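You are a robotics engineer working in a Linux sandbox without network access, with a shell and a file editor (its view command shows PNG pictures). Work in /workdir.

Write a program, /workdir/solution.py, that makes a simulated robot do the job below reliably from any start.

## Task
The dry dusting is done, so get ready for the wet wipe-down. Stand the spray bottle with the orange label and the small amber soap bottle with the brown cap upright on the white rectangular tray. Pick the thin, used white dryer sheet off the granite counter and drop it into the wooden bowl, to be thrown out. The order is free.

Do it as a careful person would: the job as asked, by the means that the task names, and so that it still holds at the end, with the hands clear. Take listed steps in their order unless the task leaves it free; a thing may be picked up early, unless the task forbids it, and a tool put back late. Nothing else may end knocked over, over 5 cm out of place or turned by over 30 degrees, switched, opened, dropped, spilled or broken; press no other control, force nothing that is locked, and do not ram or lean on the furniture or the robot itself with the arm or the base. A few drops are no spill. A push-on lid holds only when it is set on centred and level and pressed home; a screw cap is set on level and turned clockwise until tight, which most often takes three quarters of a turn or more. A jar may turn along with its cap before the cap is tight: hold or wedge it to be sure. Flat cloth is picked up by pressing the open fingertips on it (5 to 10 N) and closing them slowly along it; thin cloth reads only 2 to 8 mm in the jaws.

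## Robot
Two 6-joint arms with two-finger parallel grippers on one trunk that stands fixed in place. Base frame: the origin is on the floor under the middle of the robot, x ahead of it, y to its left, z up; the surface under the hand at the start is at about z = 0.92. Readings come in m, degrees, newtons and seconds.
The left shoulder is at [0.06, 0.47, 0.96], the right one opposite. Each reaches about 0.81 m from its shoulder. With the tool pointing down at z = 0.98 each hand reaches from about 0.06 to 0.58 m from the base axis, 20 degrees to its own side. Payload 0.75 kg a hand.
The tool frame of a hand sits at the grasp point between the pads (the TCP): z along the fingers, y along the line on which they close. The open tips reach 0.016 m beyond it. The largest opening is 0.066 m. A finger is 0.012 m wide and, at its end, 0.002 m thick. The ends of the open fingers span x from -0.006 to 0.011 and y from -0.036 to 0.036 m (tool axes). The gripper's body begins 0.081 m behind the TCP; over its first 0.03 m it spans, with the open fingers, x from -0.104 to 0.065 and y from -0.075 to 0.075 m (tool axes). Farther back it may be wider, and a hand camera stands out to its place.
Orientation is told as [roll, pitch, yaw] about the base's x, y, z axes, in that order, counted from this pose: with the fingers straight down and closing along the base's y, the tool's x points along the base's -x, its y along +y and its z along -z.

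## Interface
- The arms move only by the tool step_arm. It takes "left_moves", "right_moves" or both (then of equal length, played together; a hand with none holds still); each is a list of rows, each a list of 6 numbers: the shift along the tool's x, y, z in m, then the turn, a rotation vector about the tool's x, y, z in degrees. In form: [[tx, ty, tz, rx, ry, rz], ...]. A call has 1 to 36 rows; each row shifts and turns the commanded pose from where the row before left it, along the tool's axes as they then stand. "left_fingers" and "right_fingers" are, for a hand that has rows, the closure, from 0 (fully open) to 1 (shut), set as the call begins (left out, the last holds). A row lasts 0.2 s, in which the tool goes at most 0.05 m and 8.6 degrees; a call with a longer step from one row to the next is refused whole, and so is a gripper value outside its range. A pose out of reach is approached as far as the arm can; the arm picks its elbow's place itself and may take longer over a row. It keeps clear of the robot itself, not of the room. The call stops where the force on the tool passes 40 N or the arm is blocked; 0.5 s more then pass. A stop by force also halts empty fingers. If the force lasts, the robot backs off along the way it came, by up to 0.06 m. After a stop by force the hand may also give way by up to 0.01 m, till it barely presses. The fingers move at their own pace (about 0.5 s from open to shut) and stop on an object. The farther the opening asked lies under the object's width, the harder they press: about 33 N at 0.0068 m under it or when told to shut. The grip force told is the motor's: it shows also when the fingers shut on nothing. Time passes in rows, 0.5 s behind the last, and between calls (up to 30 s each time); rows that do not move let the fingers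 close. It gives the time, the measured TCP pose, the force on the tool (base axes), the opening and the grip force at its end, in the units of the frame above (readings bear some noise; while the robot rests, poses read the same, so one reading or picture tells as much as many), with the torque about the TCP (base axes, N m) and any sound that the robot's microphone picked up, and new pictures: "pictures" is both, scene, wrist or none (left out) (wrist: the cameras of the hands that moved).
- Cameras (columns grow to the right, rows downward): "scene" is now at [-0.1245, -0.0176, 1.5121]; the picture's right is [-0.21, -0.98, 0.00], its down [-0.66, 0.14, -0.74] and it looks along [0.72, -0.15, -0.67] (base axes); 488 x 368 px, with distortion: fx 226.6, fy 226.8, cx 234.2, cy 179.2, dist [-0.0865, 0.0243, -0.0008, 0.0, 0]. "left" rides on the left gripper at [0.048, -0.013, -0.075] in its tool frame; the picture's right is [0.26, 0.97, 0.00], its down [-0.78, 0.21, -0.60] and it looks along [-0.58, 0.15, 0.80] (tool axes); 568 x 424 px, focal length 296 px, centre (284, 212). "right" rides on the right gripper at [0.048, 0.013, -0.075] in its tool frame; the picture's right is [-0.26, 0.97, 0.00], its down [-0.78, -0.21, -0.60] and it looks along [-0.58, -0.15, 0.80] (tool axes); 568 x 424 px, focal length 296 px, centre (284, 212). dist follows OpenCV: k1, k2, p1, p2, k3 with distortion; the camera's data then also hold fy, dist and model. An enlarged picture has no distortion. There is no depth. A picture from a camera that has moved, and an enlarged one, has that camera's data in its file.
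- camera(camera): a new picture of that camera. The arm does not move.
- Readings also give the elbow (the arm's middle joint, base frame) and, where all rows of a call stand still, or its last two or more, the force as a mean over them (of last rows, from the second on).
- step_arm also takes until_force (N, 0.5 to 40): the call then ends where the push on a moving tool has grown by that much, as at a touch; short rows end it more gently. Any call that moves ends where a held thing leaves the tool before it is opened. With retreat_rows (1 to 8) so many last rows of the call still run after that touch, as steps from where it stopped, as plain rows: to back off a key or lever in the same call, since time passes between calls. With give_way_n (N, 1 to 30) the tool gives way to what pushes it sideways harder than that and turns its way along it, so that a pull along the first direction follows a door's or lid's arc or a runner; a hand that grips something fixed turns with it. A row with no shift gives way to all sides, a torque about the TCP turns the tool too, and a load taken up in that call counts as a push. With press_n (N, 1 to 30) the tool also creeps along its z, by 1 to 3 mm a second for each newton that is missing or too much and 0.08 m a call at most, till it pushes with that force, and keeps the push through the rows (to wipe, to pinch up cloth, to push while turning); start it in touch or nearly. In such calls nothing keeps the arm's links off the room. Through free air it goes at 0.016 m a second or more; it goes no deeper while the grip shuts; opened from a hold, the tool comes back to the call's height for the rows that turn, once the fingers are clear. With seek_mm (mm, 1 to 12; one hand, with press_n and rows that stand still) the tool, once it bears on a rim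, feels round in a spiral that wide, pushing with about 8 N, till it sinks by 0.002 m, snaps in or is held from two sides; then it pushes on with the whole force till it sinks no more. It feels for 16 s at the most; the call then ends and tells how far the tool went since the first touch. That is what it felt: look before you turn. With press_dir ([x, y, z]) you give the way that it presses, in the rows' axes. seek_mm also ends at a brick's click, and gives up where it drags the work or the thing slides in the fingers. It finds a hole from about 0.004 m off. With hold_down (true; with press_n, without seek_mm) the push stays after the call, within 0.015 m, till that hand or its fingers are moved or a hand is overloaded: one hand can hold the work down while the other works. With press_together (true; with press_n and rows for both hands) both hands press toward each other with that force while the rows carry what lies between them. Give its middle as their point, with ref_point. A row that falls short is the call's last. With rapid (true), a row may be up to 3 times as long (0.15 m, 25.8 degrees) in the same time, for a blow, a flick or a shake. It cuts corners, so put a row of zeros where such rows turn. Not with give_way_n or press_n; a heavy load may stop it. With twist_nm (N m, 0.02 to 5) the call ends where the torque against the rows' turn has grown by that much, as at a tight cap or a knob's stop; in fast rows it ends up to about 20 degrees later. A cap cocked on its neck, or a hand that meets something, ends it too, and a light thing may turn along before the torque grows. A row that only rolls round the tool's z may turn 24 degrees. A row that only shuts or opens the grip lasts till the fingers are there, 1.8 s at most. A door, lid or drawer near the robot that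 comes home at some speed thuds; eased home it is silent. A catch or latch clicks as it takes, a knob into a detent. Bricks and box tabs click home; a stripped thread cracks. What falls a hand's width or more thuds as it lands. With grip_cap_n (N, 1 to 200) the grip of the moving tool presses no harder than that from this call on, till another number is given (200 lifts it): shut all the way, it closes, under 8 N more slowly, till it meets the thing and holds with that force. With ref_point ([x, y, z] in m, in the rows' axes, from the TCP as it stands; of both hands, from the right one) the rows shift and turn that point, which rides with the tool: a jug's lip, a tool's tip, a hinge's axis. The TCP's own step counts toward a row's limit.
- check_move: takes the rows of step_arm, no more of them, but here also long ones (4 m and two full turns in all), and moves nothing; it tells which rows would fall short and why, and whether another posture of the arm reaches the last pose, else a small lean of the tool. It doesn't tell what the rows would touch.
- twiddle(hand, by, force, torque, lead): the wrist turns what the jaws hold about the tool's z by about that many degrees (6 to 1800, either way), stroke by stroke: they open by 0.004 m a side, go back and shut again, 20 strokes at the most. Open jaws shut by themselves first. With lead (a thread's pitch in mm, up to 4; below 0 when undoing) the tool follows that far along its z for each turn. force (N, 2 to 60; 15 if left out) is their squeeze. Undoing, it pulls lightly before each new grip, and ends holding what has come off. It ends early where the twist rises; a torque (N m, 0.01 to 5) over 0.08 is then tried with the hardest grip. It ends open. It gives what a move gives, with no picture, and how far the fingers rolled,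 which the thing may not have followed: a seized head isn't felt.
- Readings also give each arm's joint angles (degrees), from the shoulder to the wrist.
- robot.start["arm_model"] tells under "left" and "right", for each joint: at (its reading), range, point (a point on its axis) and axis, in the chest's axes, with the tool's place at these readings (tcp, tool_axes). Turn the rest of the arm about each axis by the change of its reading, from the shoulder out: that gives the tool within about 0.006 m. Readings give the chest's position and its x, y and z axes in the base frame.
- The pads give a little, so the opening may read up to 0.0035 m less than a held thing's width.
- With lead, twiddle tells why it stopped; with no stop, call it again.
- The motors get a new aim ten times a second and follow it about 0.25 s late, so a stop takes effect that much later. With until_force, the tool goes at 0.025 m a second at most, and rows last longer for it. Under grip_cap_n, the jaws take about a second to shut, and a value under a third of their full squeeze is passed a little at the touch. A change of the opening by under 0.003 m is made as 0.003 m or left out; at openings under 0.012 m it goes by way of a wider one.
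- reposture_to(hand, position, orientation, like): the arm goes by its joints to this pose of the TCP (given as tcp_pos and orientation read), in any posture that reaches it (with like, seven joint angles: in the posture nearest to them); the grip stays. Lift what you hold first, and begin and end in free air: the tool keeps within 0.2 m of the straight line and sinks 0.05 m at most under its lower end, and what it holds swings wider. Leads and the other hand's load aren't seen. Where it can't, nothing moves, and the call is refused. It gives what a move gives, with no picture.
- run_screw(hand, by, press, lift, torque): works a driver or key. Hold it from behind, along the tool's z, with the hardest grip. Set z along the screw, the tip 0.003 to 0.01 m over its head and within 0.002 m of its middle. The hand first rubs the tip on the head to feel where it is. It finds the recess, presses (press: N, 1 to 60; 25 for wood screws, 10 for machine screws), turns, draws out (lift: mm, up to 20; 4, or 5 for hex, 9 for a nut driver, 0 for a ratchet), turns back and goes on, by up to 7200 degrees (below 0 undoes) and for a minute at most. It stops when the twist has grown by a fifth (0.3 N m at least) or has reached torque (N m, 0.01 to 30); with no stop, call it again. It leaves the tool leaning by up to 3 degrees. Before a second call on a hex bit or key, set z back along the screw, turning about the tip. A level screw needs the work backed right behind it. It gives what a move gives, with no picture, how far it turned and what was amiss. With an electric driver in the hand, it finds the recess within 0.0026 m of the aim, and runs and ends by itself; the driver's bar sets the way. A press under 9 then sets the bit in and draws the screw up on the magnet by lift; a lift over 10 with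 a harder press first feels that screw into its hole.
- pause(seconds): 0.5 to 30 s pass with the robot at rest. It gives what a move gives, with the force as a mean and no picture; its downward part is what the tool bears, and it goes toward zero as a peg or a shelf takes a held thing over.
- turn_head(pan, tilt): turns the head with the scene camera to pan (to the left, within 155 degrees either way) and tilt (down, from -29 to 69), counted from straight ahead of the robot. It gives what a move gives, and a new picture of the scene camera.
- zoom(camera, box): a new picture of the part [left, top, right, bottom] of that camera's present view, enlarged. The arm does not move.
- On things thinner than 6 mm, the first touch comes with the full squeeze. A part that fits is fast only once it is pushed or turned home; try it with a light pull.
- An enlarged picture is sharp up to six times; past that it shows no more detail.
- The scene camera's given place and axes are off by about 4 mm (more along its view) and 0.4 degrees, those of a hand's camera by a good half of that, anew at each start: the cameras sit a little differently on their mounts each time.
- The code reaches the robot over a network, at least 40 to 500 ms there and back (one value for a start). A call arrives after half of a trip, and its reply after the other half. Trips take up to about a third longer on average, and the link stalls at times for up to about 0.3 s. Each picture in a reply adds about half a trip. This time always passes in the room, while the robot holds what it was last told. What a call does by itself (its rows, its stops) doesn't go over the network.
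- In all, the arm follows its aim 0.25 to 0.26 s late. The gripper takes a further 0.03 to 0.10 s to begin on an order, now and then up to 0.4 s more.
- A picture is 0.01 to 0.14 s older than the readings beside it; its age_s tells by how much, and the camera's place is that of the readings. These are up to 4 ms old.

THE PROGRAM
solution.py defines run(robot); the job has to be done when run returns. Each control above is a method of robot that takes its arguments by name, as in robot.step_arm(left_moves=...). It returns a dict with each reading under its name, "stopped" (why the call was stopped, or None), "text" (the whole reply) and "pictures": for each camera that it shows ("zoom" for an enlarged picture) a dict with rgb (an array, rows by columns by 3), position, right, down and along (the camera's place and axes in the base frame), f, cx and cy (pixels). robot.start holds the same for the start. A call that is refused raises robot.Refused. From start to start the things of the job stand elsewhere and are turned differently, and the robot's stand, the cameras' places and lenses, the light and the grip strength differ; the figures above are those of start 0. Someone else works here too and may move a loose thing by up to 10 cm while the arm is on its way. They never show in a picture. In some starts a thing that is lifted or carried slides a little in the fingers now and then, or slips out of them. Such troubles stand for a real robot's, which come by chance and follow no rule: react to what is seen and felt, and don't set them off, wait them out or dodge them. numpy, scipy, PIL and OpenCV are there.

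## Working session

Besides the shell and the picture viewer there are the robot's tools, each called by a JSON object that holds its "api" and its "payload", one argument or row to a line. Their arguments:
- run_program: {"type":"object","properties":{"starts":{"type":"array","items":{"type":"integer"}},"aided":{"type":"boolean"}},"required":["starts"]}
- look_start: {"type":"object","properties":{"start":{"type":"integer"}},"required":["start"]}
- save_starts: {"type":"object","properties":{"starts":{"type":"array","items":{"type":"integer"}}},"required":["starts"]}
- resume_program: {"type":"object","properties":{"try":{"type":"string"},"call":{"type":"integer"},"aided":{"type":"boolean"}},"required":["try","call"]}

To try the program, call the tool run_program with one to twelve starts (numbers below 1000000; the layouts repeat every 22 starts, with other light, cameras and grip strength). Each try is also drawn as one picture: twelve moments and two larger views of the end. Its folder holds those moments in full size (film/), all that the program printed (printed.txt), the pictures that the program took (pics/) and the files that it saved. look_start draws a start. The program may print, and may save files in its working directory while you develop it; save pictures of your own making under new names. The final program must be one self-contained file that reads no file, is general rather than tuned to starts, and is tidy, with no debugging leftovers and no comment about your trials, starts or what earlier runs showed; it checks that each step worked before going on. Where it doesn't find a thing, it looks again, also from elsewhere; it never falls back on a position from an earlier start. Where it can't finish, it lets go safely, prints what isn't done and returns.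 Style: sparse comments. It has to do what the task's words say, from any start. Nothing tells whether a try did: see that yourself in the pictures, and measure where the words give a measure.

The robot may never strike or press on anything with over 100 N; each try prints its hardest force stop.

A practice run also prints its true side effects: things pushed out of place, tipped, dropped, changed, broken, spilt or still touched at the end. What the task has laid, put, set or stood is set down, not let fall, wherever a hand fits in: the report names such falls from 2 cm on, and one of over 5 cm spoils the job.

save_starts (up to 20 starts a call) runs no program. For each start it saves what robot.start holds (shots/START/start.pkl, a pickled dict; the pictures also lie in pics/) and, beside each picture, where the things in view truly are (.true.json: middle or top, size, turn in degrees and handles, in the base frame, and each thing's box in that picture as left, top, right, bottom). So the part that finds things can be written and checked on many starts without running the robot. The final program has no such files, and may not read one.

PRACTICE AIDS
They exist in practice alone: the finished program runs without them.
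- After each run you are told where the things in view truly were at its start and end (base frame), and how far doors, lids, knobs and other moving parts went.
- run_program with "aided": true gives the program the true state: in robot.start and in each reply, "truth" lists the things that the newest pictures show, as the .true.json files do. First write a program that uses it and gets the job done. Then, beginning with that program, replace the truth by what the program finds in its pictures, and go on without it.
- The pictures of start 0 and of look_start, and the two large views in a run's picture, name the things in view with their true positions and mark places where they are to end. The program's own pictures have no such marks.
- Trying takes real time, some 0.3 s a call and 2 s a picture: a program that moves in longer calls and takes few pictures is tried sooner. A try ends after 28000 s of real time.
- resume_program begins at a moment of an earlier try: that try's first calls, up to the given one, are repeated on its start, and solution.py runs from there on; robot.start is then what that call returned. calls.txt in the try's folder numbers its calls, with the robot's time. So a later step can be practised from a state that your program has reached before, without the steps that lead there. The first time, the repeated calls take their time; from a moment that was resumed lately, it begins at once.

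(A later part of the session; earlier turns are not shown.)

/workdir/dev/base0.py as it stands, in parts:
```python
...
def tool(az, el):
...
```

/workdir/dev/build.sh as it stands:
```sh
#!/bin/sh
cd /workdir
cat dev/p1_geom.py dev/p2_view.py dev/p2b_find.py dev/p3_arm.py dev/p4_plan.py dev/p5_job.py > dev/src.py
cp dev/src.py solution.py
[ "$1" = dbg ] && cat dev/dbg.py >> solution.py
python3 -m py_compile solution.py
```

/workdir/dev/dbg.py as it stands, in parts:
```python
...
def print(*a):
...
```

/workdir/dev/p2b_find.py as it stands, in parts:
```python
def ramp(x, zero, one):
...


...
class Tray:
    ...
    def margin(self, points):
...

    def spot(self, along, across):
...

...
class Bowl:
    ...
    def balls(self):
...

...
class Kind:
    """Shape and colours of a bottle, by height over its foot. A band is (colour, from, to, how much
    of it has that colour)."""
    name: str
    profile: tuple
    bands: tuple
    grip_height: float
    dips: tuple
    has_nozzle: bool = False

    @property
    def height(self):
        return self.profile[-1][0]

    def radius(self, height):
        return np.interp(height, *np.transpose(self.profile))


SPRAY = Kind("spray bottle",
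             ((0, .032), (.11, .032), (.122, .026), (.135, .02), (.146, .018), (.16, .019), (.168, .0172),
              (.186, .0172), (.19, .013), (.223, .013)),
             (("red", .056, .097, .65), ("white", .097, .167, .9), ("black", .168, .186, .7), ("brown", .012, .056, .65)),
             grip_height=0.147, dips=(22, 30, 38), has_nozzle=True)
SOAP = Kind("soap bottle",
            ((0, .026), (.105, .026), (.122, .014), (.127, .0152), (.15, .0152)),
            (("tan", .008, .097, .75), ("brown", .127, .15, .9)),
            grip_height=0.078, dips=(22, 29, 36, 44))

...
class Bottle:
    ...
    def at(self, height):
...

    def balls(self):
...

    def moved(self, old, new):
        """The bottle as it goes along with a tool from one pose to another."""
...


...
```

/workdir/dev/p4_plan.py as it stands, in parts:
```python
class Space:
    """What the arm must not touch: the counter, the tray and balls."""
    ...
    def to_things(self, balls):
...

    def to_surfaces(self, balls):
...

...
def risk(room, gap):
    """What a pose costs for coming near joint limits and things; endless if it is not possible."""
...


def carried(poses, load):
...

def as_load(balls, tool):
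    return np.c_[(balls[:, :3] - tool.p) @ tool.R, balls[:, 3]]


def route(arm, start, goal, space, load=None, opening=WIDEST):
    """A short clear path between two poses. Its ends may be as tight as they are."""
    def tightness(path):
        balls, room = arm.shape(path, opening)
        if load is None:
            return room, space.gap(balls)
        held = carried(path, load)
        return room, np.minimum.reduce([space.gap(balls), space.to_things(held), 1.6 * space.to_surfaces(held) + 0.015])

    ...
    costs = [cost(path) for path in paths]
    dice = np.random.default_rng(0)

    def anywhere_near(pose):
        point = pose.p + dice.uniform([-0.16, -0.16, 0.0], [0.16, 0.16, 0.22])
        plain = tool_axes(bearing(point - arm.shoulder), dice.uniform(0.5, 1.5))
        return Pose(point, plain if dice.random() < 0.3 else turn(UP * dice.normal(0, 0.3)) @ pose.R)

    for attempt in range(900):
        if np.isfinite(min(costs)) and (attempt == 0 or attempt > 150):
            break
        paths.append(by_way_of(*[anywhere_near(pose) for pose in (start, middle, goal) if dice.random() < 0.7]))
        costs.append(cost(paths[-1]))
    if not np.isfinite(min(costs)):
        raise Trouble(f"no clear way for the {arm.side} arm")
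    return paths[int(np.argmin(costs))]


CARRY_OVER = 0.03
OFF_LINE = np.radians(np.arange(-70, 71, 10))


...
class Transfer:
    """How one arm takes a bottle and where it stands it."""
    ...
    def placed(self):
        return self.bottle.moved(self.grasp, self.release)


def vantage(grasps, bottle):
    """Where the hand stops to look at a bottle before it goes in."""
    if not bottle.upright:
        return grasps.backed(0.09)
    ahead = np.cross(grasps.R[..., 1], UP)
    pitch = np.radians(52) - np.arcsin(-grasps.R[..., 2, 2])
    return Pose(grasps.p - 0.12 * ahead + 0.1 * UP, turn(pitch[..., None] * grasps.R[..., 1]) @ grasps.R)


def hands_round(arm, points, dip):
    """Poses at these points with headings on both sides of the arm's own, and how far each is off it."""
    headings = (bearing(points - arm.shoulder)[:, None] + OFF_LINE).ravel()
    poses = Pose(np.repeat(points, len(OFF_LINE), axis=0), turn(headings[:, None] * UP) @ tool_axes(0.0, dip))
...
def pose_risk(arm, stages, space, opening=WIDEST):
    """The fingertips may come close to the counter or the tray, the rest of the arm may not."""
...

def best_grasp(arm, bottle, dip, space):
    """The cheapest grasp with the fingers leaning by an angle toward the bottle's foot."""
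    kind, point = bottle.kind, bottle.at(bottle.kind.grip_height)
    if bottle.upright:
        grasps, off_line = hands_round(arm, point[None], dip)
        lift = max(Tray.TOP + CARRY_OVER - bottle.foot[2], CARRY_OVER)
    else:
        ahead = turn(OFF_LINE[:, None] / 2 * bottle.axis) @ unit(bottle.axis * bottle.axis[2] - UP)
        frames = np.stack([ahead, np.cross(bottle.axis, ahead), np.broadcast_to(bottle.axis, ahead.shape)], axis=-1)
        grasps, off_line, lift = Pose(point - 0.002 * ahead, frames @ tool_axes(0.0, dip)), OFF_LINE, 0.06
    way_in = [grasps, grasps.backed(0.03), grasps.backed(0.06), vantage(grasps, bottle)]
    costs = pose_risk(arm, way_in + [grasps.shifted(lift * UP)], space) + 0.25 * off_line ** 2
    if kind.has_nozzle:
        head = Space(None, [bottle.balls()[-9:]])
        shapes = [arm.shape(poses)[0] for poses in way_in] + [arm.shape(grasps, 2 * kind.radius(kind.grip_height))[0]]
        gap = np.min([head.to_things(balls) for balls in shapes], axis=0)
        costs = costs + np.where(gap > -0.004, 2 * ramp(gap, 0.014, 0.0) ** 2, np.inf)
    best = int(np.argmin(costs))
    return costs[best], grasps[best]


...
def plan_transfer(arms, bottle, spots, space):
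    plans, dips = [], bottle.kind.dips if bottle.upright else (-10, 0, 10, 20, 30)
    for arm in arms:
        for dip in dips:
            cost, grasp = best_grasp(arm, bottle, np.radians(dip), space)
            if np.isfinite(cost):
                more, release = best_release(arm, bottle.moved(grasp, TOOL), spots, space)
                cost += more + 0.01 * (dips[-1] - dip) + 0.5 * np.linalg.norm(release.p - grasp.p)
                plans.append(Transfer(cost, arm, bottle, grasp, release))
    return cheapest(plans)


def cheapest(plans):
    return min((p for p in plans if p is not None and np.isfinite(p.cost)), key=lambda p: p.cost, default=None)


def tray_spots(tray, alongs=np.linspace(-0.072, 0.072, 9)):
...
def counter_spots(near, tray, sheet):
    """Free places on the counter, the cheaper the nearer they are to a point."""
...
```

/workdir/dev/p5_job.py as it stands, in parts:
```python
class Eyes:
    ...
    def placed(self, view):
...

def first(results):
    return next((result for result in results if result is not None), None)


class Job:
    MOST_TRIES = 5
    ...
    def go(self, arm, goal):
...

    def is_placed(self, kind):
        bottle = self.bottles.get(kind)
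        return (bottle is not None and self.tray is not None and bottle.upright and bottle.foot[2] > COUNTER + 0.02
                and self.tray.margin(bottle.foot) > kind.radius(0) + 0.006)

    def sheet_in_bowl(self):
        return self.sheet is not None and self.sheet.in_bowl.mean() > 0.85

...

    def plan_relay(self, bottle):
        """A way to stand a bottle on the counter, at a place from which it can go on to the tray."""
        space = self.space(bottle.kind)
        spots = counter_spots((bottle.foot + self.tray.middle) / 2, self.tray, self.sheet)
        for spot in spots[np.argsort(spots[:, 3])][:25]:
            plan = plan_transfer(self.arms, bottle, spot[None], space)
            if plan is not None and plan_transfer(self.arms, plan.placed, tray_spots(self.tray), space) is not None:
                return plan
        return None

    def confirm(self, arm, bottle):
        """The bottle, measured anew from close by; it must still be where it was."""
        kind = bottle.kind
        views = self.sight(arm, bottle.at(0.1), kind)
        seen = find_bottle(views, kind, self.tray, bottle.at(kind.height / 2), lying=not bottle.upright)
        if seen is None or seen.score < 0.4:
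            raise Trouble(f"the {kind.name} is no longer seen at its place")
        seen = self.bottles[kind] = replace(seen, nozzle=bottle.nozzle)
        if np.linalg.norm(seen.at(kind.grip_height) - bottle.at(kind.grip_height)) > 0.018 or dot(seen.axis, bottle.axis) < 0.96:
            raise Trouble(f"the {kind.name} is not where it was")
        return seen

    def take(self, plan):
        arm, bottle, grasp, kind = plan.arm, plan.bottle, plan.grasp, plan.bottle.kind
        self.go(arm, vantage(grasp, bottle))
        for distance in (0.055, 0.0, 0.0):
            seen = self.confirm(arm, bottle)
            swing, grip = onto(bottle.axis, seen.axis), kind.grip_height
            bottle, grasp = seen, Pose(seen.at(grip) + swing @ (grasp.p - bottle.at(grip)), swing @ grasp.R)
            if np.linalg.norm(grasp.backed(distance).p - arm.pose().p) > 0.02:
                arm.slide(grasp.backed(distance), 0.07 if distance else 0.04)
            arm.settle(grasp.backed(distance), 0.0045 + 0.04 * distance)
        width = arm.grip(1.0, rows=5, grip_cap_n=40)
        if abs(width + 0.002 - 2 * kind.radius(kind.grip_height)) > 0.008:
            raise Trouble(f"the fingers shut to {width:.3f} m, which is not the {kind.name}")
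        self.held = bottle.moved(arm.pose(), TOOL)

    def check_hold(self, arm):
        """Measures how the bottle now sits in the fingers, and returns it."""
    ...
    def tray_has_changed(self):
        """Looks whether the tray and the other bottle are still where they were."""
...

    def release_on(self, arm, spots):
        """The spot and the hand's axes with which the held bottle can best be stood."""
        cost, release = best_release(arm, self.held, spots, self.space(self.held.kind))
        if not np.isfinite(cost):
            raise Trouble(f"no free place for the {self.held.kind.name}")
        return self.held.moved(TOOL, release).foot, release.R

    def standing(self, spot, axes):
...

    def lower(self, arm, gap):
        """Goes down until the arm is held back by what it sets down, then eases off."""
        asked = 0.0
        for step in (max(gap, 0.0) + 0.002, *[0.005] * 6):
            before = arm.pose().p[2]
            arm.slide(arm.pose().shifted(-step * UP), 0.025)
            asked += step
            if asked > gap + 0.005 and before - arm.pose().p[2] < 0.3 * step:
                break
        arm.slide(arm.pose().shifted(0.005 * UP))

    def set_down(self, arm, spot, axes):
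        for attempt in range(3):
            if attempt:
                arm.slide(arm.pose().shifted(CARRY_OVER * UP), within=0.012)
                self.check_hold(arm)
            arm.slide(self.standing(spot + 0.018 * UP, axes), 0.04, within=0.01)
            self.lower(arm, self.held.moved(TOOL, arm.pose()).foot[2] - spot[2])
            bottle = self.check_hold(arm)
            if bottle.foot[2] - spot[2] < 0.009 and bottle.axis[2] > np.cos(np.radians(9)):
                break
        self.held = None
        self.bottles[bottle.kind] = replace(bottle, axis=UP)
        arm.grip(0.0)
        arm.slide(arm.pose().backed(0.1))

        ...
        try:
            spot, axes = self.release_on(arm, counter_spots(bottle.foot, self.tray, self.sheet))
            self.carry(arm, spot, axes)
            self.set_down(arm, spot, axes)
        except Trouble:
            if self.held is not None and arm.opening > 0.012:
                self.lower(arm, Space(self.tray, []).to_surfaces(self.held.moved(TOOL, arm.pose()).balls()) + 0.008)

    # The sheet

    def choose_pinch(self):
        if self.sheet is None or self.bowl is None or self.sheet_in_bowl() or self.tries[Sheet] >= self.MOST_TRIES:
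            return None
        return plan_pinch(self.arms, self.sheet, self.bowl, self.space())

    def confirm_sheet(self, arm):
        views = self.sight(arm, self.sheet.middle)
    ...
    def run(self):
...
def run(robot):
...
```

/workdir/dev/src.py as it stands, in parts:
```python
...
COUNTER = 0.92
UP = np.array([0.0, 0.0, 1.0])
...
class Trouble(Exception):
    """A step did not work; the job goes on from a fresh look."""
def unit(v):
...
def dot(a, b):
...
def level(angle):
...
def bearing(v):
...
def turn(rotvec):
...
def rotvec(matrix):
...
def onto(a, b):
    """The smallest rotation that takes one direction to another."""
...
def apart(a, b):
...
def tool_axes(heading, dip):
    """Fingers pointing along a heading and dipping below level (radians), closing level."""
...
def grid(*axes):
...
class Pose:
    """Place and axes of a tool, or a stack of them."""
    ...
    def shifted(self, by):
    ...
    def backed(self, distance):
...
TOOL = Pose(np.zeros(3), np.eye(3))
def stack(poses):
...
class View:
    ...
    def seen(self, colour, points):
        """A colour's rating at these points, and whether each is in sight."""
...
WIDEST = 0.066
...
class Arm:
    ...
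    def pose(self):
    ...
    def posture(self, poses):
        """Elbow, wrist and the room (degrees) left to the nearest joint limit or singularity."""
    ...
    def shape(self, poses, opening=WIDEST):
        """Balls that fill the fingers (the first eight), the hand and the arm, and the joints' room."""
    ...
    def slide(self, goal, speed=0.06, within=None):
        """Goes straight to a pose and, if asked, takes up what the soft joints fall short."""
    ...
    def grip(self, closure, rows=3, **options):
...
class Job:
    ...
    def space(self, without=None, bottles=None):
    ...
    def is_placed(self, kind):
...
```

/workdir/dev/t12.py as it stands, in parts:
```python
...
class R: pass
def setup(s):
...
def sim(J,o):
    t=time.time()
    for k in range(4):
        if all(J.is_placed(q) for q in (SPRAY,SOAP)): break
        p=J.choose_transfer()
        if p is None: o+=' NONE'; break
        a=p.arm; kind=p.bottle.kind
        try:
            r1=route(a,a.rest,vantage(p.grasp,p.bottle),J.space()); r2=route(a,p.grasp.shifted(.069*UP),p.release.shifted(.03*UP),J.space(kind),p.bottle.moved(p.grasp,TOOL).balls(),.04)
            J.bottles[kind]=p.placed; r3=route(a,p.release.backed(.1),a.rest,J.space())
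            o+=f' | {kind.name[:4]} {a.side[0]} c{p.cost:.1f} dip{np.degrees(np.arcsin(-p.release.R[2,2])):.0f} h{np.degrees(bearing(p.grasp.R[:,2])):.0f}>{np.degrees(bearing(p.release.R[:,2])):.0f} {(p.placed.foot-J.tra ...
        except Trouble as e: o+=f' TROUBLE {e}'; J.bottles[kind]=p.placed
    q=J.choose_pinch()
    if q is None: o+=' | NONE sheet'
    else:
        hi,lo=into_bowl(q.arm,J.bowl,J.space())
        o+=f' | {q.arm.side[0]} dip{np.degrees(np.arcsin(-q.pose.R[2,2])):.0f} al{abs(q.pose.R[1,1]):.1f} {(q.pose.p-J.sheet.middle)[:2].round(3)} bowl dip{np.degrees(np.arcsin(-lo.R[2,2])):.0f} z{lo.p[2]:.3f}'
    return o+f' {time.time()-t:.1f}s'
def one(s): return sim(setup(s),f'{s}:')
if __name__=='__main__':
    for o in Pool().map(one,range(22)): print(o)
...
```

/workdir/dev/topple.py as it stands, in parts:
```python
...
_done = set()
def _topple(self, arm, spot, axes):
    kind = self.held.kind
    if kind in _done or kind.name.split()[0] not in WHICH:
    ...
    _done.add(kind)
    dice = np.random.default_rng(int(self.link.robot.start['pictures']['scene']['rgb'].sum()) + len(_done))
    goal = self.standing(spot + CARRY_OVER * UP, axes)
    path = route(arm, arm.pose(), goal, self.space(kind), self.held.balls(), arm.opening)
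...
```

```bash
cd /workdir/dev && export OMP_NUM_THREADS=1 && python3 - <<'EOF'
s = open('p4_plan.py').read()
s = s.replace("else (-10, 0, 10, 20, 30)", "else bottle.kind.lying_dips")
open('p4_plan.py', 'w').write(s)
s = open('p2b_find.py').read()
s = s.replace("    dips: tuple\n", "    dips: tuple\n    lying_dips: tuple\n")
s = s.replace("dips=(22, 30, 38), has", "dips=(22, 30, 38), lying_dips=(-10, 0, 10, 20, 30), has")
s = s.replace("dips=(22, 29, 36, 44))", "dips=(22, 29, 36, 44), lying_dips=(-10, 0, 10, 20, 30))")
open('p2b_find.py', 'w').write(s)
EOF
./build.sh dbg; cat > t26.py <<'EOF'
# coverage of lying bottles
from t12 import *
def case(i, kind):
    dice = np.random.default_rng(i); J = setup(i % 22); b = J.bottles[kind]; other = SOAP if kind is SPRAY else SPRAY
    end = np.sign(dice.normal()) * 0.055
    if kind is SOAP: J.bottles[SPRAY] = replace(J.bottles[SPRAY], foot=J.tray.spot(-0.05, 0))
    goal = J.tray.spot(0.06 if kind is SOAP else -0.05, 0)
    line_ = np.linspace(b.foot, goal, 60); m = J.tray.margin(line_)
    for _ in range(100):
        if i % 3 == 0:
            p = line_[dice.integers(60)] + dice.normal(0, .02, 3); ang = dice.uniform(-np.pi, np.pi)
        else:
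            p = line_[np.argmax(m > -0.04)] + dice.normal(0, .02, 3); ang = np.pi / 2 + dice.normal(0, 0.6)
        axis = level(ang); ends = p + np.linspace(0, kind.height, 9)[:, None] * axis; mm = J.tray.margin(ends)
        floor = Tray.TOP if mm[:6].min() > 0 else COUNTER if mm.max() < -0.03 else None
        if floor is None or ends[:, 0].min() < 0.27: continue
        new = Bottle(kind, np.r_[p[:2], floor + kind.radius(0)], axis, np.cross(axis, UP) * np.sign(dice.normal()) if kind.has_nozzle else None)
        if J.space(kind).to_things(new.balls()) > 0.002: break
    J.bottles[kind] = new
    return J
if __name__ == '__main__':
    kind = SOAP if sys.argv[1] == 'soap' else SPRAY
    if len(sys.argv) > 3: object.__setattr__(kind, 'lying_dips', eval(sys.argv[3]))
    res = []; t = time.time()
    for i in range(int(sys.argv[2])):
        J = case(i, kind); b = J.bottles[kind]; o = sim(J, '')
        ok = all(J.is_placed(q) for q in (SPRAY, SOAP)); res.append(ok and 'TROUBLE' not in o)
        if not res[-1]:
            g = b.at(kind.grip_height); print(i, b.foot.round(2), f'ax{np.degrees(bearing(b.axis)):.0f}', ' '.join(f"{a.side[0]}{apart(g, a.shoulder):.2f}/{np.degrees(np.arccos(-b.axis @ level(bearing(g - a.shoulder)))):.0f}" for a in J.arms), 'TROUBLE' if 'TROUBLE' in o else '')
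    print(np.mean(res), time.time() - t)
EOF
timeout 550 python3 t26.py soap 33 | tail -25
```

```text
3 [0.49 0.14 0.95] ax-24 l0.62/168 r0.77/107 
4 [0.58 0.01 0.95] ax34 l0.72/111 r0.78/172 
6 [ 0.64 -0.13  0.95] ax126 l0.76/9 r0.67/91 
9 [ 0.63 -0.23  0.95] ax-23 l0.98/154 r0.68/140 
11 [0.59 0.05 0.95] ax80 l0.65/68 r0.81/148 
14 [ 0.54 -0.08  0.95] ax125 l0.65/7 r0.63/101 
16 [ 0.64 -0.16  0.95] ax152 l0.78/22 r0.62/62 TROUBLE
17 [ 0.65 -0.17  0.95] ax136 l0.79/3 r0.65/77 
18 [ 0.65 -0.22  0.95] ax23 l0.94/112 r0.72/180 
26 [ 0.53 -0.    0.95] ax136 l0.59/1 r0.66/96 
28 [ 0.62 -0.18  0.95] ax100 l0.79/34 r0.66/114 
30 [0.48 0.02 0.95] ax33 l0.64/107 r0.72/166 
31 [ 0.64 -0.22  0.95] ax116 l0.82/15 r0.63/94 
0.6060606060606061 41.101128339767456
```

```bash
cd /workdir/dev && export OMP_NUM_THREADS=1 && python3 - <<'EOF'
s = open('p2b_find.py').read()
s = s.replace("    lying_dips: tuple\n", "").replace(" lying_dips=(-10, 0, 10, 20, 30),", "").replace(", lying_dips=(-10, 0, 10, 20, 30))", ")")
s = s.replace("dips=(22, 30, 38)", "dips=(38, 30, 22)").replace("dips=(22, 29, 36, 44)", "dips=(44, 36, 29, 22)")
open('p2b_find.py', 'w').write(s)

s = open('p4_plan.py').read()
a, b = s.index("def best_grasp("), s.index("def cheapest(")
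s = s[:a] + '''def best_grasp(arm, bottle, dip, roll, space):
    """The cheapest grasp with the fingers leaning by an angle toward the bottle's foot."""
    kind, point = bottle.kind, bottle.at(bottle.kind.grip_height)
    if bottle.upright:
        grasps, off_line = hands_round(arm, point[None], dip)
        lift = max(Tray.TOP + CARRY_OVER - bottle.foot[2], CARRY_OVER)
    else:
        ahead = turn(OFF_LINE[:, None] / 2 * bottle.axis) @ unit(bottle.axis * bottle.axis[2] - UP)
        frames = np.stack([ahead, np.cross(bottle.axis, ahead), np.broadcast_to(bottle.axis, ahead.shape)], axis=-1)
        grasps = Pose(point - 0.002 * ahead, frames @ tool_axes(0.0, dip) @ turn(roll * UP))
        off_line, lift = OFF_LINE, LIFT_LYING
    way_in = [grasps, grasps.backed(0.03), grasps.backed(0.06), vantage(grasps, bottle)]
    costs = pose_risk(arm, way_in + [grasps.shifted(lift * UP)], space) + 0.25 * off_line ** 2
    shut = arm.shape(grasps, 2 * kind.radius(kind.grip_height))[0]
    gap = Space(None, [bottle.balls()]).to_things(shut[:, 8:])
    if kind.has_nozzle:
        head = Space(None, [bottle.balls()[-9:]])
        gap = np.min([gap, head.to_things(shut)] + [head.to_things(arm.shape(poses)[0]) for poses in way_in], axis=0)
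    costs = costs + np.where(gap > -0.004, 2 * ramp(gap, 0.014, 0.0) ** 2, np.inf)
    best = int(np.argmin(costs))
    return costs[best], grasps[best]


def best_release(arm, held, spots, space, way=UP):
    """The cheapest way to set a bottle, given in the tool's axes, on one of the spots (rows of x, y, z, cost)."""
    turns = turn(np.radians(np.arange(0, 360, 8))[:, None] * way) @ onto(held.axis, way)
    spots, axes = np.repeat(spots, len(turns), axis=0), np.tile(turns, (len(spots), 1, 1))
    releases = Pose(spots[:, :3] - axes @ held.foot, axes)
    within = arm.posture(releases)[2] > 0
    if not within.any():
        return np.inf, None
    releases, spots = releases[within], spots[within]
    stages = [releases, releases.shifted(CARRY_OVER * UP), releases.backed(0.05), releases.backed(0.1)]
    beside = space.to_things(carried(releases, held.balls()))
    off_line = 1 - np.cos(bearing(releases.R[..., 2]) - bearing(releases.p - arm.shoulder))
    costs = pose_risk(arm, stages, space) + risk(90.0, beside) + 0.55 * off_line + spots[:, 3]
    best = int(np.argmin(costs))
    return costs[best], releases[best]


def grasps_of(arms, bottle, space):
    """For each arm and each lean of the fingers, the cost and the pose of the best grasp, if there is one."""
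    leans = grid(bottle.kind.dips, [0]) if bottle.upright else grid([20, 10, 0, 30, 45, 60, -10, -25, -40, -55], [0, 180])
    options = []
    for arm in arms:
        for dip, roll in leans:
            cost, grasp = best_grasp(arm, bottle, np.radians(dip), np.radians(roll), space)
            if np.isfinite(cost):
                options.append((cost + 0.01 * abs(dip - leans[0, 0]) + 0.005 * roll, arm, grasp))
    return options


def plan_transfer(arms, bottle, spots, space, way=UP, options=None):
    plans = []
    for cost, arm, grasp in options or grasps_of(arms, bottle, space):
        more, release = best_release(arm, bottle.moved(grasp, TOOL), spots, space, way)
        if np.isfinite(more):
            plans.append(Transfer(cost + more + 0.5 * np.linalg.norm(release.p - grasp.p), arm, bottle, grasp, release))
    return cheapest(plans)


''' + s[b:]
s = s.replace("CARRY_OVER = 0.03\n", "CARRY_OVER = 0.03\nLIFT_LYING = 0.06\n")
open('p4_plan.py', 'w').write(s)

s = open('p5_job.py').read()
a, b = s.index("    def plan_relay("), s.index("    def confirm(")
s = s[:a] + '''    def plan_relay(self, bottle):
        """A way to move a bottle to a place on the counter from which it can go on to the tray.
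        One that lies and cannot be stood up from where it is gets laid down again, turned."""
        kind, space = bottle.kind, self.space(bottle.kind)
        options = grasps_of(self.arms, bottle, space)
        spots = counter_spots((bottle.foot + self.tray.middle) / 2, self.tray, self.sheet)
        spots = spots[np.argsort(spots[:, 3])][:30]
        targets = [(spot, UP) for spot in spots]
        if not bottle.upright:
            targets += [(spot + np.r_[kind.radius(0) * UP - kind.height / 2 * way, 0.0], way)
                        for spot in spots for way in level(np.radians([0, 45, -45, 90, -90]))]
        for spot, way in targets if options else ():
            plan = plan_transfer(self.arms, bottle, spot[None], space, way, options)
            if plan is not None and plan_transfer(self.arms, plan.placed, tray_spots(self.tray), space) is not None:
                return plan
        return None

''' + s[b:]
a, b = s.index("    def release_on("), s.index("    def lower(")
s = s[:a] + '''    def goal_on(self, arm, spots):
        """Where the held bottle can best be stood, and the hand's axes there."""
        cost, release = best_release(arm, self.held, spots, self.space(self.held.kind))
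        if not np.isfinite(cost):
            raise Trouble(f"no free place for the {self.held.kind.name}")
        return self.held.moved(TOOL, release), release.R

    def over(self, goal, axes, height):
        """The hand's pose that has the bottle, as it is now held, at a height over its goal."""
        axes = onto(axes @ self.held.axis, goal.axis) @ axes
        return Pose(goal.foot + height * UP - axes @ self.held.foot, axes)

    def carry(self, arm, goal, axes):
        end = self.over(goal, axes, CARRY_OVER)
        arm.run(route(arm, arm.pose(), end, self.space(goal.kind), self.held.balls(), arm.opening), 0.1)
        self.check_hold(arm)

''' + s[b:]
a, b = s.index("    def set_down("), s.index("    # The sheet")
s = s[:a] + '''    def set_down(self, arm, goal, axes):
        for attempt in range(3):
            if attempt:
                arm.slide(arm.pose().shifted(CARRY_OVER * UP), within=0.012)
                self.check_hold(arm)
            arm.slide(self.over(goal, axes, 0.018), 0.04, within=0.01)
            self.lower(arm, self.held.moved(TOOL, arm.pose()).foot[2] - goal.foot[2])
            bottle = self.check_hold(arm)
            if bottle.foot[2] - goal.foot[2] < 0.009 and dot(bottle.axis, goal.axis) > np.cos(np.radians(9)):
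                break
        self.held = None
        self.bottles[goal.kind] = replace(bottle, axis=goal.axis)
        arm.grip(0.0)
        arm.slide(arm.pose().backed(0.1))

    def transfer(self, plan):
        arm, kind, goal, axes = plan.arm, plan.bottle.kind, plan.placed, plan.release.R
        print(f"the {arm.side} hand takes the {kind.name}")
        self.tries[kind] += 1
        self.take(plan)
        rise = max(goal.foot[2] - plan.bottle.foot[2], 0.0) + CARRY_OVER if plan.bottle.upright else LIFT_LYING
        arm.slide(arm.pose().shifted(rise * UP), within=0.012)
        self.check_hold(arm)
        for leg in range(4):
            if self.stands_on_tray(goal) and self.tray_has_changed():
                spots = tray_spots(self.tray)
                if not self.is_placed(SOAP if kind is SPRAY else SPRAY):
                    spots[:, 3] += 2.0 * (apart(spots, self.tray.middle) < 0.05)
                goal, axes = self.goal_on(arm, spots)
            elif leg:
                break
            self.carry(arm, goal, axes)
        self.set_down(arm, goal, axes)

    def put_aside(self, arm):
        """Stands a bottle that is still held on the nearest free place, or else lowers it where it is."""
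        bottle = self.held.moved(TOOL, arm.pose())
        try:
            goal, axes = self.goal_on(arm, counter_spots(bottle.foot, self.tray, self.sheet))
            self.carry(arm, goal, axes)
            self.set_down(arm, goal, axes)
        except Trouble:
            if self.held is not None and arm.opening > 0.012:
                self.lower(arm, Space(self.tray, []).to_surfaces(self.held.moved(TOOL, arm.pose()).balls()) + 0.008)

''' + s[b:]
a, b = s.index("    def is_placed("), s.index("    def sheet_in_bowl(")
s = s[:a] + '''    def stands_on_tray(self, bottle):
        return (bottle.upright and bottle.foot[2] > COUNTER + 0.02
                and self.tray.margin(bottle.foot) > bottle.kind.radius(0) + 0.006)

    def is_placed(self, kind):
        return kind in self.bottles and self.tray is not None and self.stands_on_tray(self.bottles[kind])

''' + s[b:]
open('p5_job.py', 'w').write(s)
s = open('topple.py').read()
s = s.replace("arm, spot, axes", "arm, goal, axes").replace("goal = self.standing(spot + CARRY_OVER * UP, axes)", "goal = self.over(goal, axes, CARRY_OVER)")
open('topple.py', 'w').write(s)
EOF
./build.sh dbg; timeout 570 python3 t26.py soap 33 | tail -25
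```

```text
4 [0.58 0.01 0.95] ax34 l0.72/111 r0.78/172 
6 [ 0.64 -0.13  0.95] ax126 l0.76/9 r0.67/91 
9 [ 0.63 -0.23  0.95] ax-23 l0.98/154 r0.68/140 
11 [0.59 0.05 0.95] ax80 l0.65/68 r0.81/148 
16 [ 0.64 -0.16  0.95] ax152 l0.78/22 r0.62/62 TROUBLE
17 [ 0.65 -0.17  0.95] ax136 l0.79/3 r0.65/77 TROUBLE
18 [ 0.65 -0.22  0.95] ax23 l0.94/112 r0.72/180 
28 [ 0.62 -0.18  0.95] ax100 l0.79/34 r0.66/114 
31 [ 0.64 -0.22  0.95] ax116 l0.82/15 r0.63/94 
0.7272727272727273 42.67791271209717
```

```bash
cd /workdir/dev && export OMP_NUM_THREADS=1 && python3 - <<'EOF'
s = open('p2b_find.py').read()
s = s.replace("    grip_height: float\n", "    grips: tuple\n").replace("grip_height=0.147", "grips=(0.147,)").replace("grip_height=0.078", "grips=(0.078, 0.035)")
s = s.replace('''    of it has that colour)."""''', '''    of it has that colour). The best grip height and the best dip of the fingers come first."""''')
open('p2b_find.py', 'w').write(s)
s = open('p4_plan.py').read()
s = s.replace("def best_grasp(arm, bottle, dip, roll, space):", "def best_grasp(arm, bottle, height, dip, roll, space):")
s = s.replace("kind, point = bottle.kind, bottle.at(bottle.kind.grip_height)", "kind, point = bottle.kind, bottle.at(height)")
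s = s.replace("2 * kind.radius(kind.grip_height))[0]", "2 * kind.radius(height))[0]")
a, b = s.index("def grasps_of("), s.index("def cheapest(")
s = s[:a] + '''def grasps_of(arms, bottle, space):
    """For each arm and each way to hold the bottle, the cost and the pose of the best grasp, if there is one."""
    kind, options = bottle.kind, []
    holds = grid(kind.grips[:1], kind.dips, [0]) if bottle.upright else grid(kind.grips, LYING_DIPS, [0, 180])
    for arm in arms:
        for hold in holds:
            cost, grasp = best_grasp(arm, bottle, hold[0], *np.radians(hold[1:]), space)
            if np.isfinite(cost):
                options.append((cost + np.abs(hold - holds[0]) @ [20.0, 0.01, 0.005], arm, grasp))
    return options


def plan_transfer(arms, bottle, spots, space, way=UP, options=None):
    plans = []
    for cost, arm, grasp in options or grasps_of(arms, bottle, space):
        more, release = best_release(arm, bottle.moved(grasp, TOOL), spots, space, way)
        if np.isfinite(more):
            swung = 0.0 if bottle.upright else np.linalg.norm(rotvec(grasp.R.T @ release.R))
            cost += more + 0.5 * np.linalg.norm(release.p - grasp.p) + 0.3 * swung
            plans.append(Transfer(cost, arm, bottle, grasp, release))
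    plans.sort(key=lambda plan: plan.cost)
    return first(plan for plan in plans[:6] if bottle.upright or plan.has_way(space))


def first(results):
    return next((result for result in results if result is not None), None)


''' + s[b:]
s = s.replace("LIFT_LYING = 0.06\n", "LIFT_LYING = 0.06\nLYING_DIPS = (20, 10, 0, 30, 45, 60, -10, -25, -40, -55)\n")
s = s.replace('''        return self.bottle.moved(self.grasp, self.release)
''', '''        return self.bottle.moved(self.grasp, self.release)

    @property
    def lifted(self):
        rise = max(self.placed.foot[2] - self.bottle.foot[2], 0.0) + CARRY_OVER
        return self.grasp.shifted((rise if self.bottle.upright else LIFT_LYING) * UP)

    def has_way(self, space):
        load = self.bottle.moved(self.grasp, TOOL).balls()
        try:
            route(self.arm, self.lifted, self.release.shifted(CARRY_OVER * UP), space, load, 0.05, tries=200)
        except Trouble:
            return False
        return True
''')
s = s.replace("def route(arm, start, goal, space, load=None, opening=WIDEST):", "def route(arm, start, goal, space, load=None, opening=WIDEST, tries=900):").replace("for attempt in range(900):", "for attempt in range(tries):")
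s = s.replace('''def as_load(balls, tool):
    return np.c_[(balls[:, :3] - tool.p) @ tool.R, balls[:, 3]]


''', '')
open('p4_plan.py', 'w').write(s)
s = open('p5_job.py').read()
s = s.replace('''def first(results):
    return next((result for result in results if result is not None), None)


''', '')
s = s.replace("seen.at(kind.grip_height) - bottle.at(kind.grip_height)", "seen.at(kind.grips[0]) - bottle.at(kind.grips[0])")
s = s.replace('''        self.go(arm, vantage(grasp, bottle))
''', '''        height = dot(grasp.p - bottle.foot, bottle.axis)
        self.go(arm, vantage(grasp, bottle))
''')
s = s.replace('''            swing, grip = onto(bottle.axis, seen.axis), kind.grip_height
            bottle, grasp = seen, Pose(seen.at(grip) + swing @ (grasp.p - bottle.at(grip)), swing @ grasp.R)
''', '''            swing = onto(bottle.axis, seen.axis)
            bottle, grasp = seen, Pose(seen.at(height) + swing @ (grasp.p - bottle.at(height)), swing @ grasp.R)
''')
s = s.replace("2 * kind.radius(kind.grip_height)) > 0.008", "2 * kind.radius(height)) > 0.008")
s = s.replace('''        rise = max(goal.foot[2] - plan.bottle.foot[2], 0.0) + CARRY_OVER if plan.bottle.upright else LIFT_LYING
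        arm.slide(arm.pose().shifted(rise * UP), within=0.012)
''', '''        arm.slide(arm.pose().shifted(plan.lifted.p - plan.grasp.p), within=0.012)
''')
open('p5_job.py', 'w').write(s)
s = open('t26.py').read().replace("kind.grip_height", "kind.grips[0]"); open('t26.py', 'w').write(s)
s = open('t12.py').read().replace("p.grasp.shifted(.069*UP)", "p.lifted"); open('t12.py', 'w').write(s)
EOF
grep -n grip_height p*.py; ./build.sh dbg; timeout 570 python3 t26.py soap 33 | tail -25
```

```text
4 [0.58 0.01 0.95] ax34 l0.72/111 r0.78/172 
6 [ 0.64 -0.13  0.95] ax126 l0.76/9 r0.67/91 
11 [0.59 0.05 0.95] ax80 l0.65/68 r0.81/148 
28 [ 0.62 -0.18  0.95] ax100 l0.79/34 r0.66/114 
31 [ 0.64 -0.22  0.95] ax116 l0.82/15 r0.63/94 
0.8484848484848485 86.68701720237732
```

```bash
cd /workdir/dev && export OMP_NUM_THREADS=1 && timeout 280 python3 t26.py spray 22 | tail; timeout 280 python3 t12.py | head -22 | cut -c1-190
```

```text
1.0 68.91007423400879
0: | spra r c0.3 dip38 h37>16 [0.055 0.   ] up0.00 | soap r c0.2 dip44 h40>16 [-0.054  0.   ] up0.00 | l dip68 al0.7 [-0. -0.] bowl dip88 z0.954 1.7s
1: | spra r c0.2 dip38 h31>40 [0.055 0.   ] up0.00 | soap l c0.1 dip44 h-51>-56 [-0.054  0.   ] up0.00 | l dip88 al1.0 [ 0. -0.] bowl dip88 z0.954 1.5s
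2: | spra r c0.3 dip38 h47>24 [0.055 0.   ] up0.00 | soap r c0.2 dip44 h28>32 [-0.054  0.   ] up0.00 | l dip78 al0.9 [ 0. -0.] bowl dip88 z0.954 1.5s
3: | spra l c0.2 dip38 h-44>-48 [0.055 0.   ] up0.00 | soap l c0.1 dip44 h-33>-56 [-0.054  0.   ] up0.00 | l dip88 al1.0 [ 0. -0.] bowl dip88 z0.954 1.6s
4: | spra r c0.4 dip38 h54>32 [0.055 0.   ] up0.00 | soap l c0.3 dip29 h-19>-56 [-0.054  0.   ] up0.00 | l dip88 al1.0 [-0. -0.] bowl dip88 z0.954 1.3s
5: | spra r c0.5 dip38 h47>40 [0.055 0.   ] up0.00 | soap l c0.4 dip44 h23>-56 [-0.054  0.   ] up0.00 | l dip88 al1.0 [-0. -0.] bowl dip88 z0.954 1.3s
6: | spra r c0.3 dip38 h38>16 [0.055 0.   ] up0.00 | soap r c0.2 dip36 h23>8 [-0.054  0.   ] up0.00 | l dip68 al0.9 [-0. -0.] bowl dip88 z0.954 1.4s
7: | spra r c0.2 dip38 h51>40 [0.055 0.   ] up0.00 | soap l c0.1 dip44 h-50>-56 [-0.054  0.   ] up0.00 | l dip88 al1.0 [ 0. -0.] bowl dip88 z0.954 1.7s
8: | spra r c0.2 dip38 h51>40 [0.055 0.   ] up0.00 | soap l c0.1 dip44 h-42>-56 [-0.054  0.   ] up0.00 | l dip88 al1.0 [ 0. -0.] bowl dip88 z0.954 1.6s
9: | soap r c0.2 dip44 h35>16 [0.055 0.   ] up0.00 | spra r c0.1 dip38 h37>16 [-0.054  0.   ] up0.00 | l dip68 al0.7 [-0. -0.] bowl dip88 z0.954 1.5s
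10: | spra r c0.3 dip38 h51>40 [0.055 0.   ] up0.00 | soap l c0.2 dip44 h-12>-56 [-0.054  0.   ] up0.00 | l dip88 al1.0 [ 0. -0.] bowl dip88 z0.954 1.4s
11: | spra r c0.2 dip38 h51>40 [0.055 0.   ] up0.00 | soap l c0.1 dip44 h-40>-56 [-0.054  0.   ] up0.00 | l dip88 al1.0 [ 0. -0.] bowl dip88 z0.954 1.4s
12: | spra r c0.2 dip38 h47>40 [0.055 0.   ] up0.00 | soap l c0.1 dip44 h-38>-56 [-0.054  0.   ] up0.00 | l dip88 al1.0 [-0. -0.] bowl dip78 z0.954 1.4s
13: | spra r c0.4 dip38 h48>40 [ 0.055 -0.   ] up0.00 | soap l c0.3 dip36 h-6>-56 [-0.054  0.   ] up0.00 | l dip88 al1.0 [ 0. -0.] bowl dip88 z0.954 1.4s
14: | spra r c0.4 dip38 h45>32 [ 0.055 -0.   ] up0.00 | soap r c0.3 dip36 h37>56 [-0.054  0.   ] up0.00 | l dip88 al1.0 [ 0. -0.] bowl dip88 z0.954 1.5s
15: | spra r c0.2 dip38 h51>40 [0.055 0.   ] up0.00 | soap l c0.1 dip44 h-41>-56 [-0.054  0.   ] up0.00 | l dip88 al1.0 [ 0. -0.] bowl dip88 z0.954 1.5s
16: | soap r c0.3 dip44 h59>16 [0.055 0.   ] up0.00 | spra r c0.1 dip38 h38>24 [-0.054  0.   ] up0.00 | l dip68 al0.9 [-0. -0.] bowl dip88 z0.954 1.4s
17: | spra r c0.3 dip38 h38>16 [0.055 0.   ] up0.00 | soap r c0.2 dip36 h23>8 [-0.054  0.   ] up0.00 | l dip68 al0.9 [-0. -0.] bowl dip88 z0.954 1.4s
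18: | spra r c0.3 dip38 h37>16 [0.055 0.   ] up0.00 | soap r c0.2 dip44 h17>16 [-0.054  0.   ] up0.00 | l dip68 al0.7 [-0. -0.] bowl dip88 z0.954 1.6s
19: | spra r c0.2 dip38 h51>40 [0.055 0.   ] up0.00 | soap l c0.1 dip44 h-39>-56 [-0.054  0.   ] up0.00 | l dip88 al1.0 [ 0. -0.] bowl dip88 z0.954 1.6s
20: | spra r c0.2 dip38 h51>40 [0.055 0.   ] up0.00 | soap l c0.1 dip44 h-43>-56 [-0.054  0.   ] up0.00 | l dip88 al1.0 [ 0. -0.] bowl dip88 z0.954 1.8s
21: | spra r c0.2 dip38 h47>24 [0.055 0.   ] up0.00 | soap r c0.2 dip44 h41>32 [-0.054  0.   ] up0.00 | l dip78 al0.9 [ 0. -0.] bowl dip88 z0.954 1.6s
```

```bash
cd /workdir/dev && export OMP_NUM_THREADS=1 && python3 - <<'EOF'
s = open('p5_job.py').read()
old = s[s.index("        for leg in range(4):\n"):s.index("            elif leg:\n")]
new = '''        for leg in range(4):
            from_middle = goal.foot - self.tray.middle
            if self.stands_on_tray(goal) and self.tray_has_changed():
                spots = tray_spots(self.tray)
                spots[:, 3] += 20 * apart(spots, self.tray.middle + from_middle)
                goal, axes = self.goal_on(arm, spots)
'''
s = s.replace(old, new)
open('p5_job.py', 'w').write(s)
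EOF
cat > mk.sh <<'EOF'
#!/bin/sh
# mk.sh hookfile 'extra line'
cd /workdir/dev && ./build.sh dbg && cat $1 >> ../solution.py && echo "$2" >> ../solution.py && python3 -m py_compile ../solution.py
EOF
chmod +x mk.sh; ./mk.sh topple.py "WHICH, TILT = ('soap',), 24"
```

```text
(no output)
```

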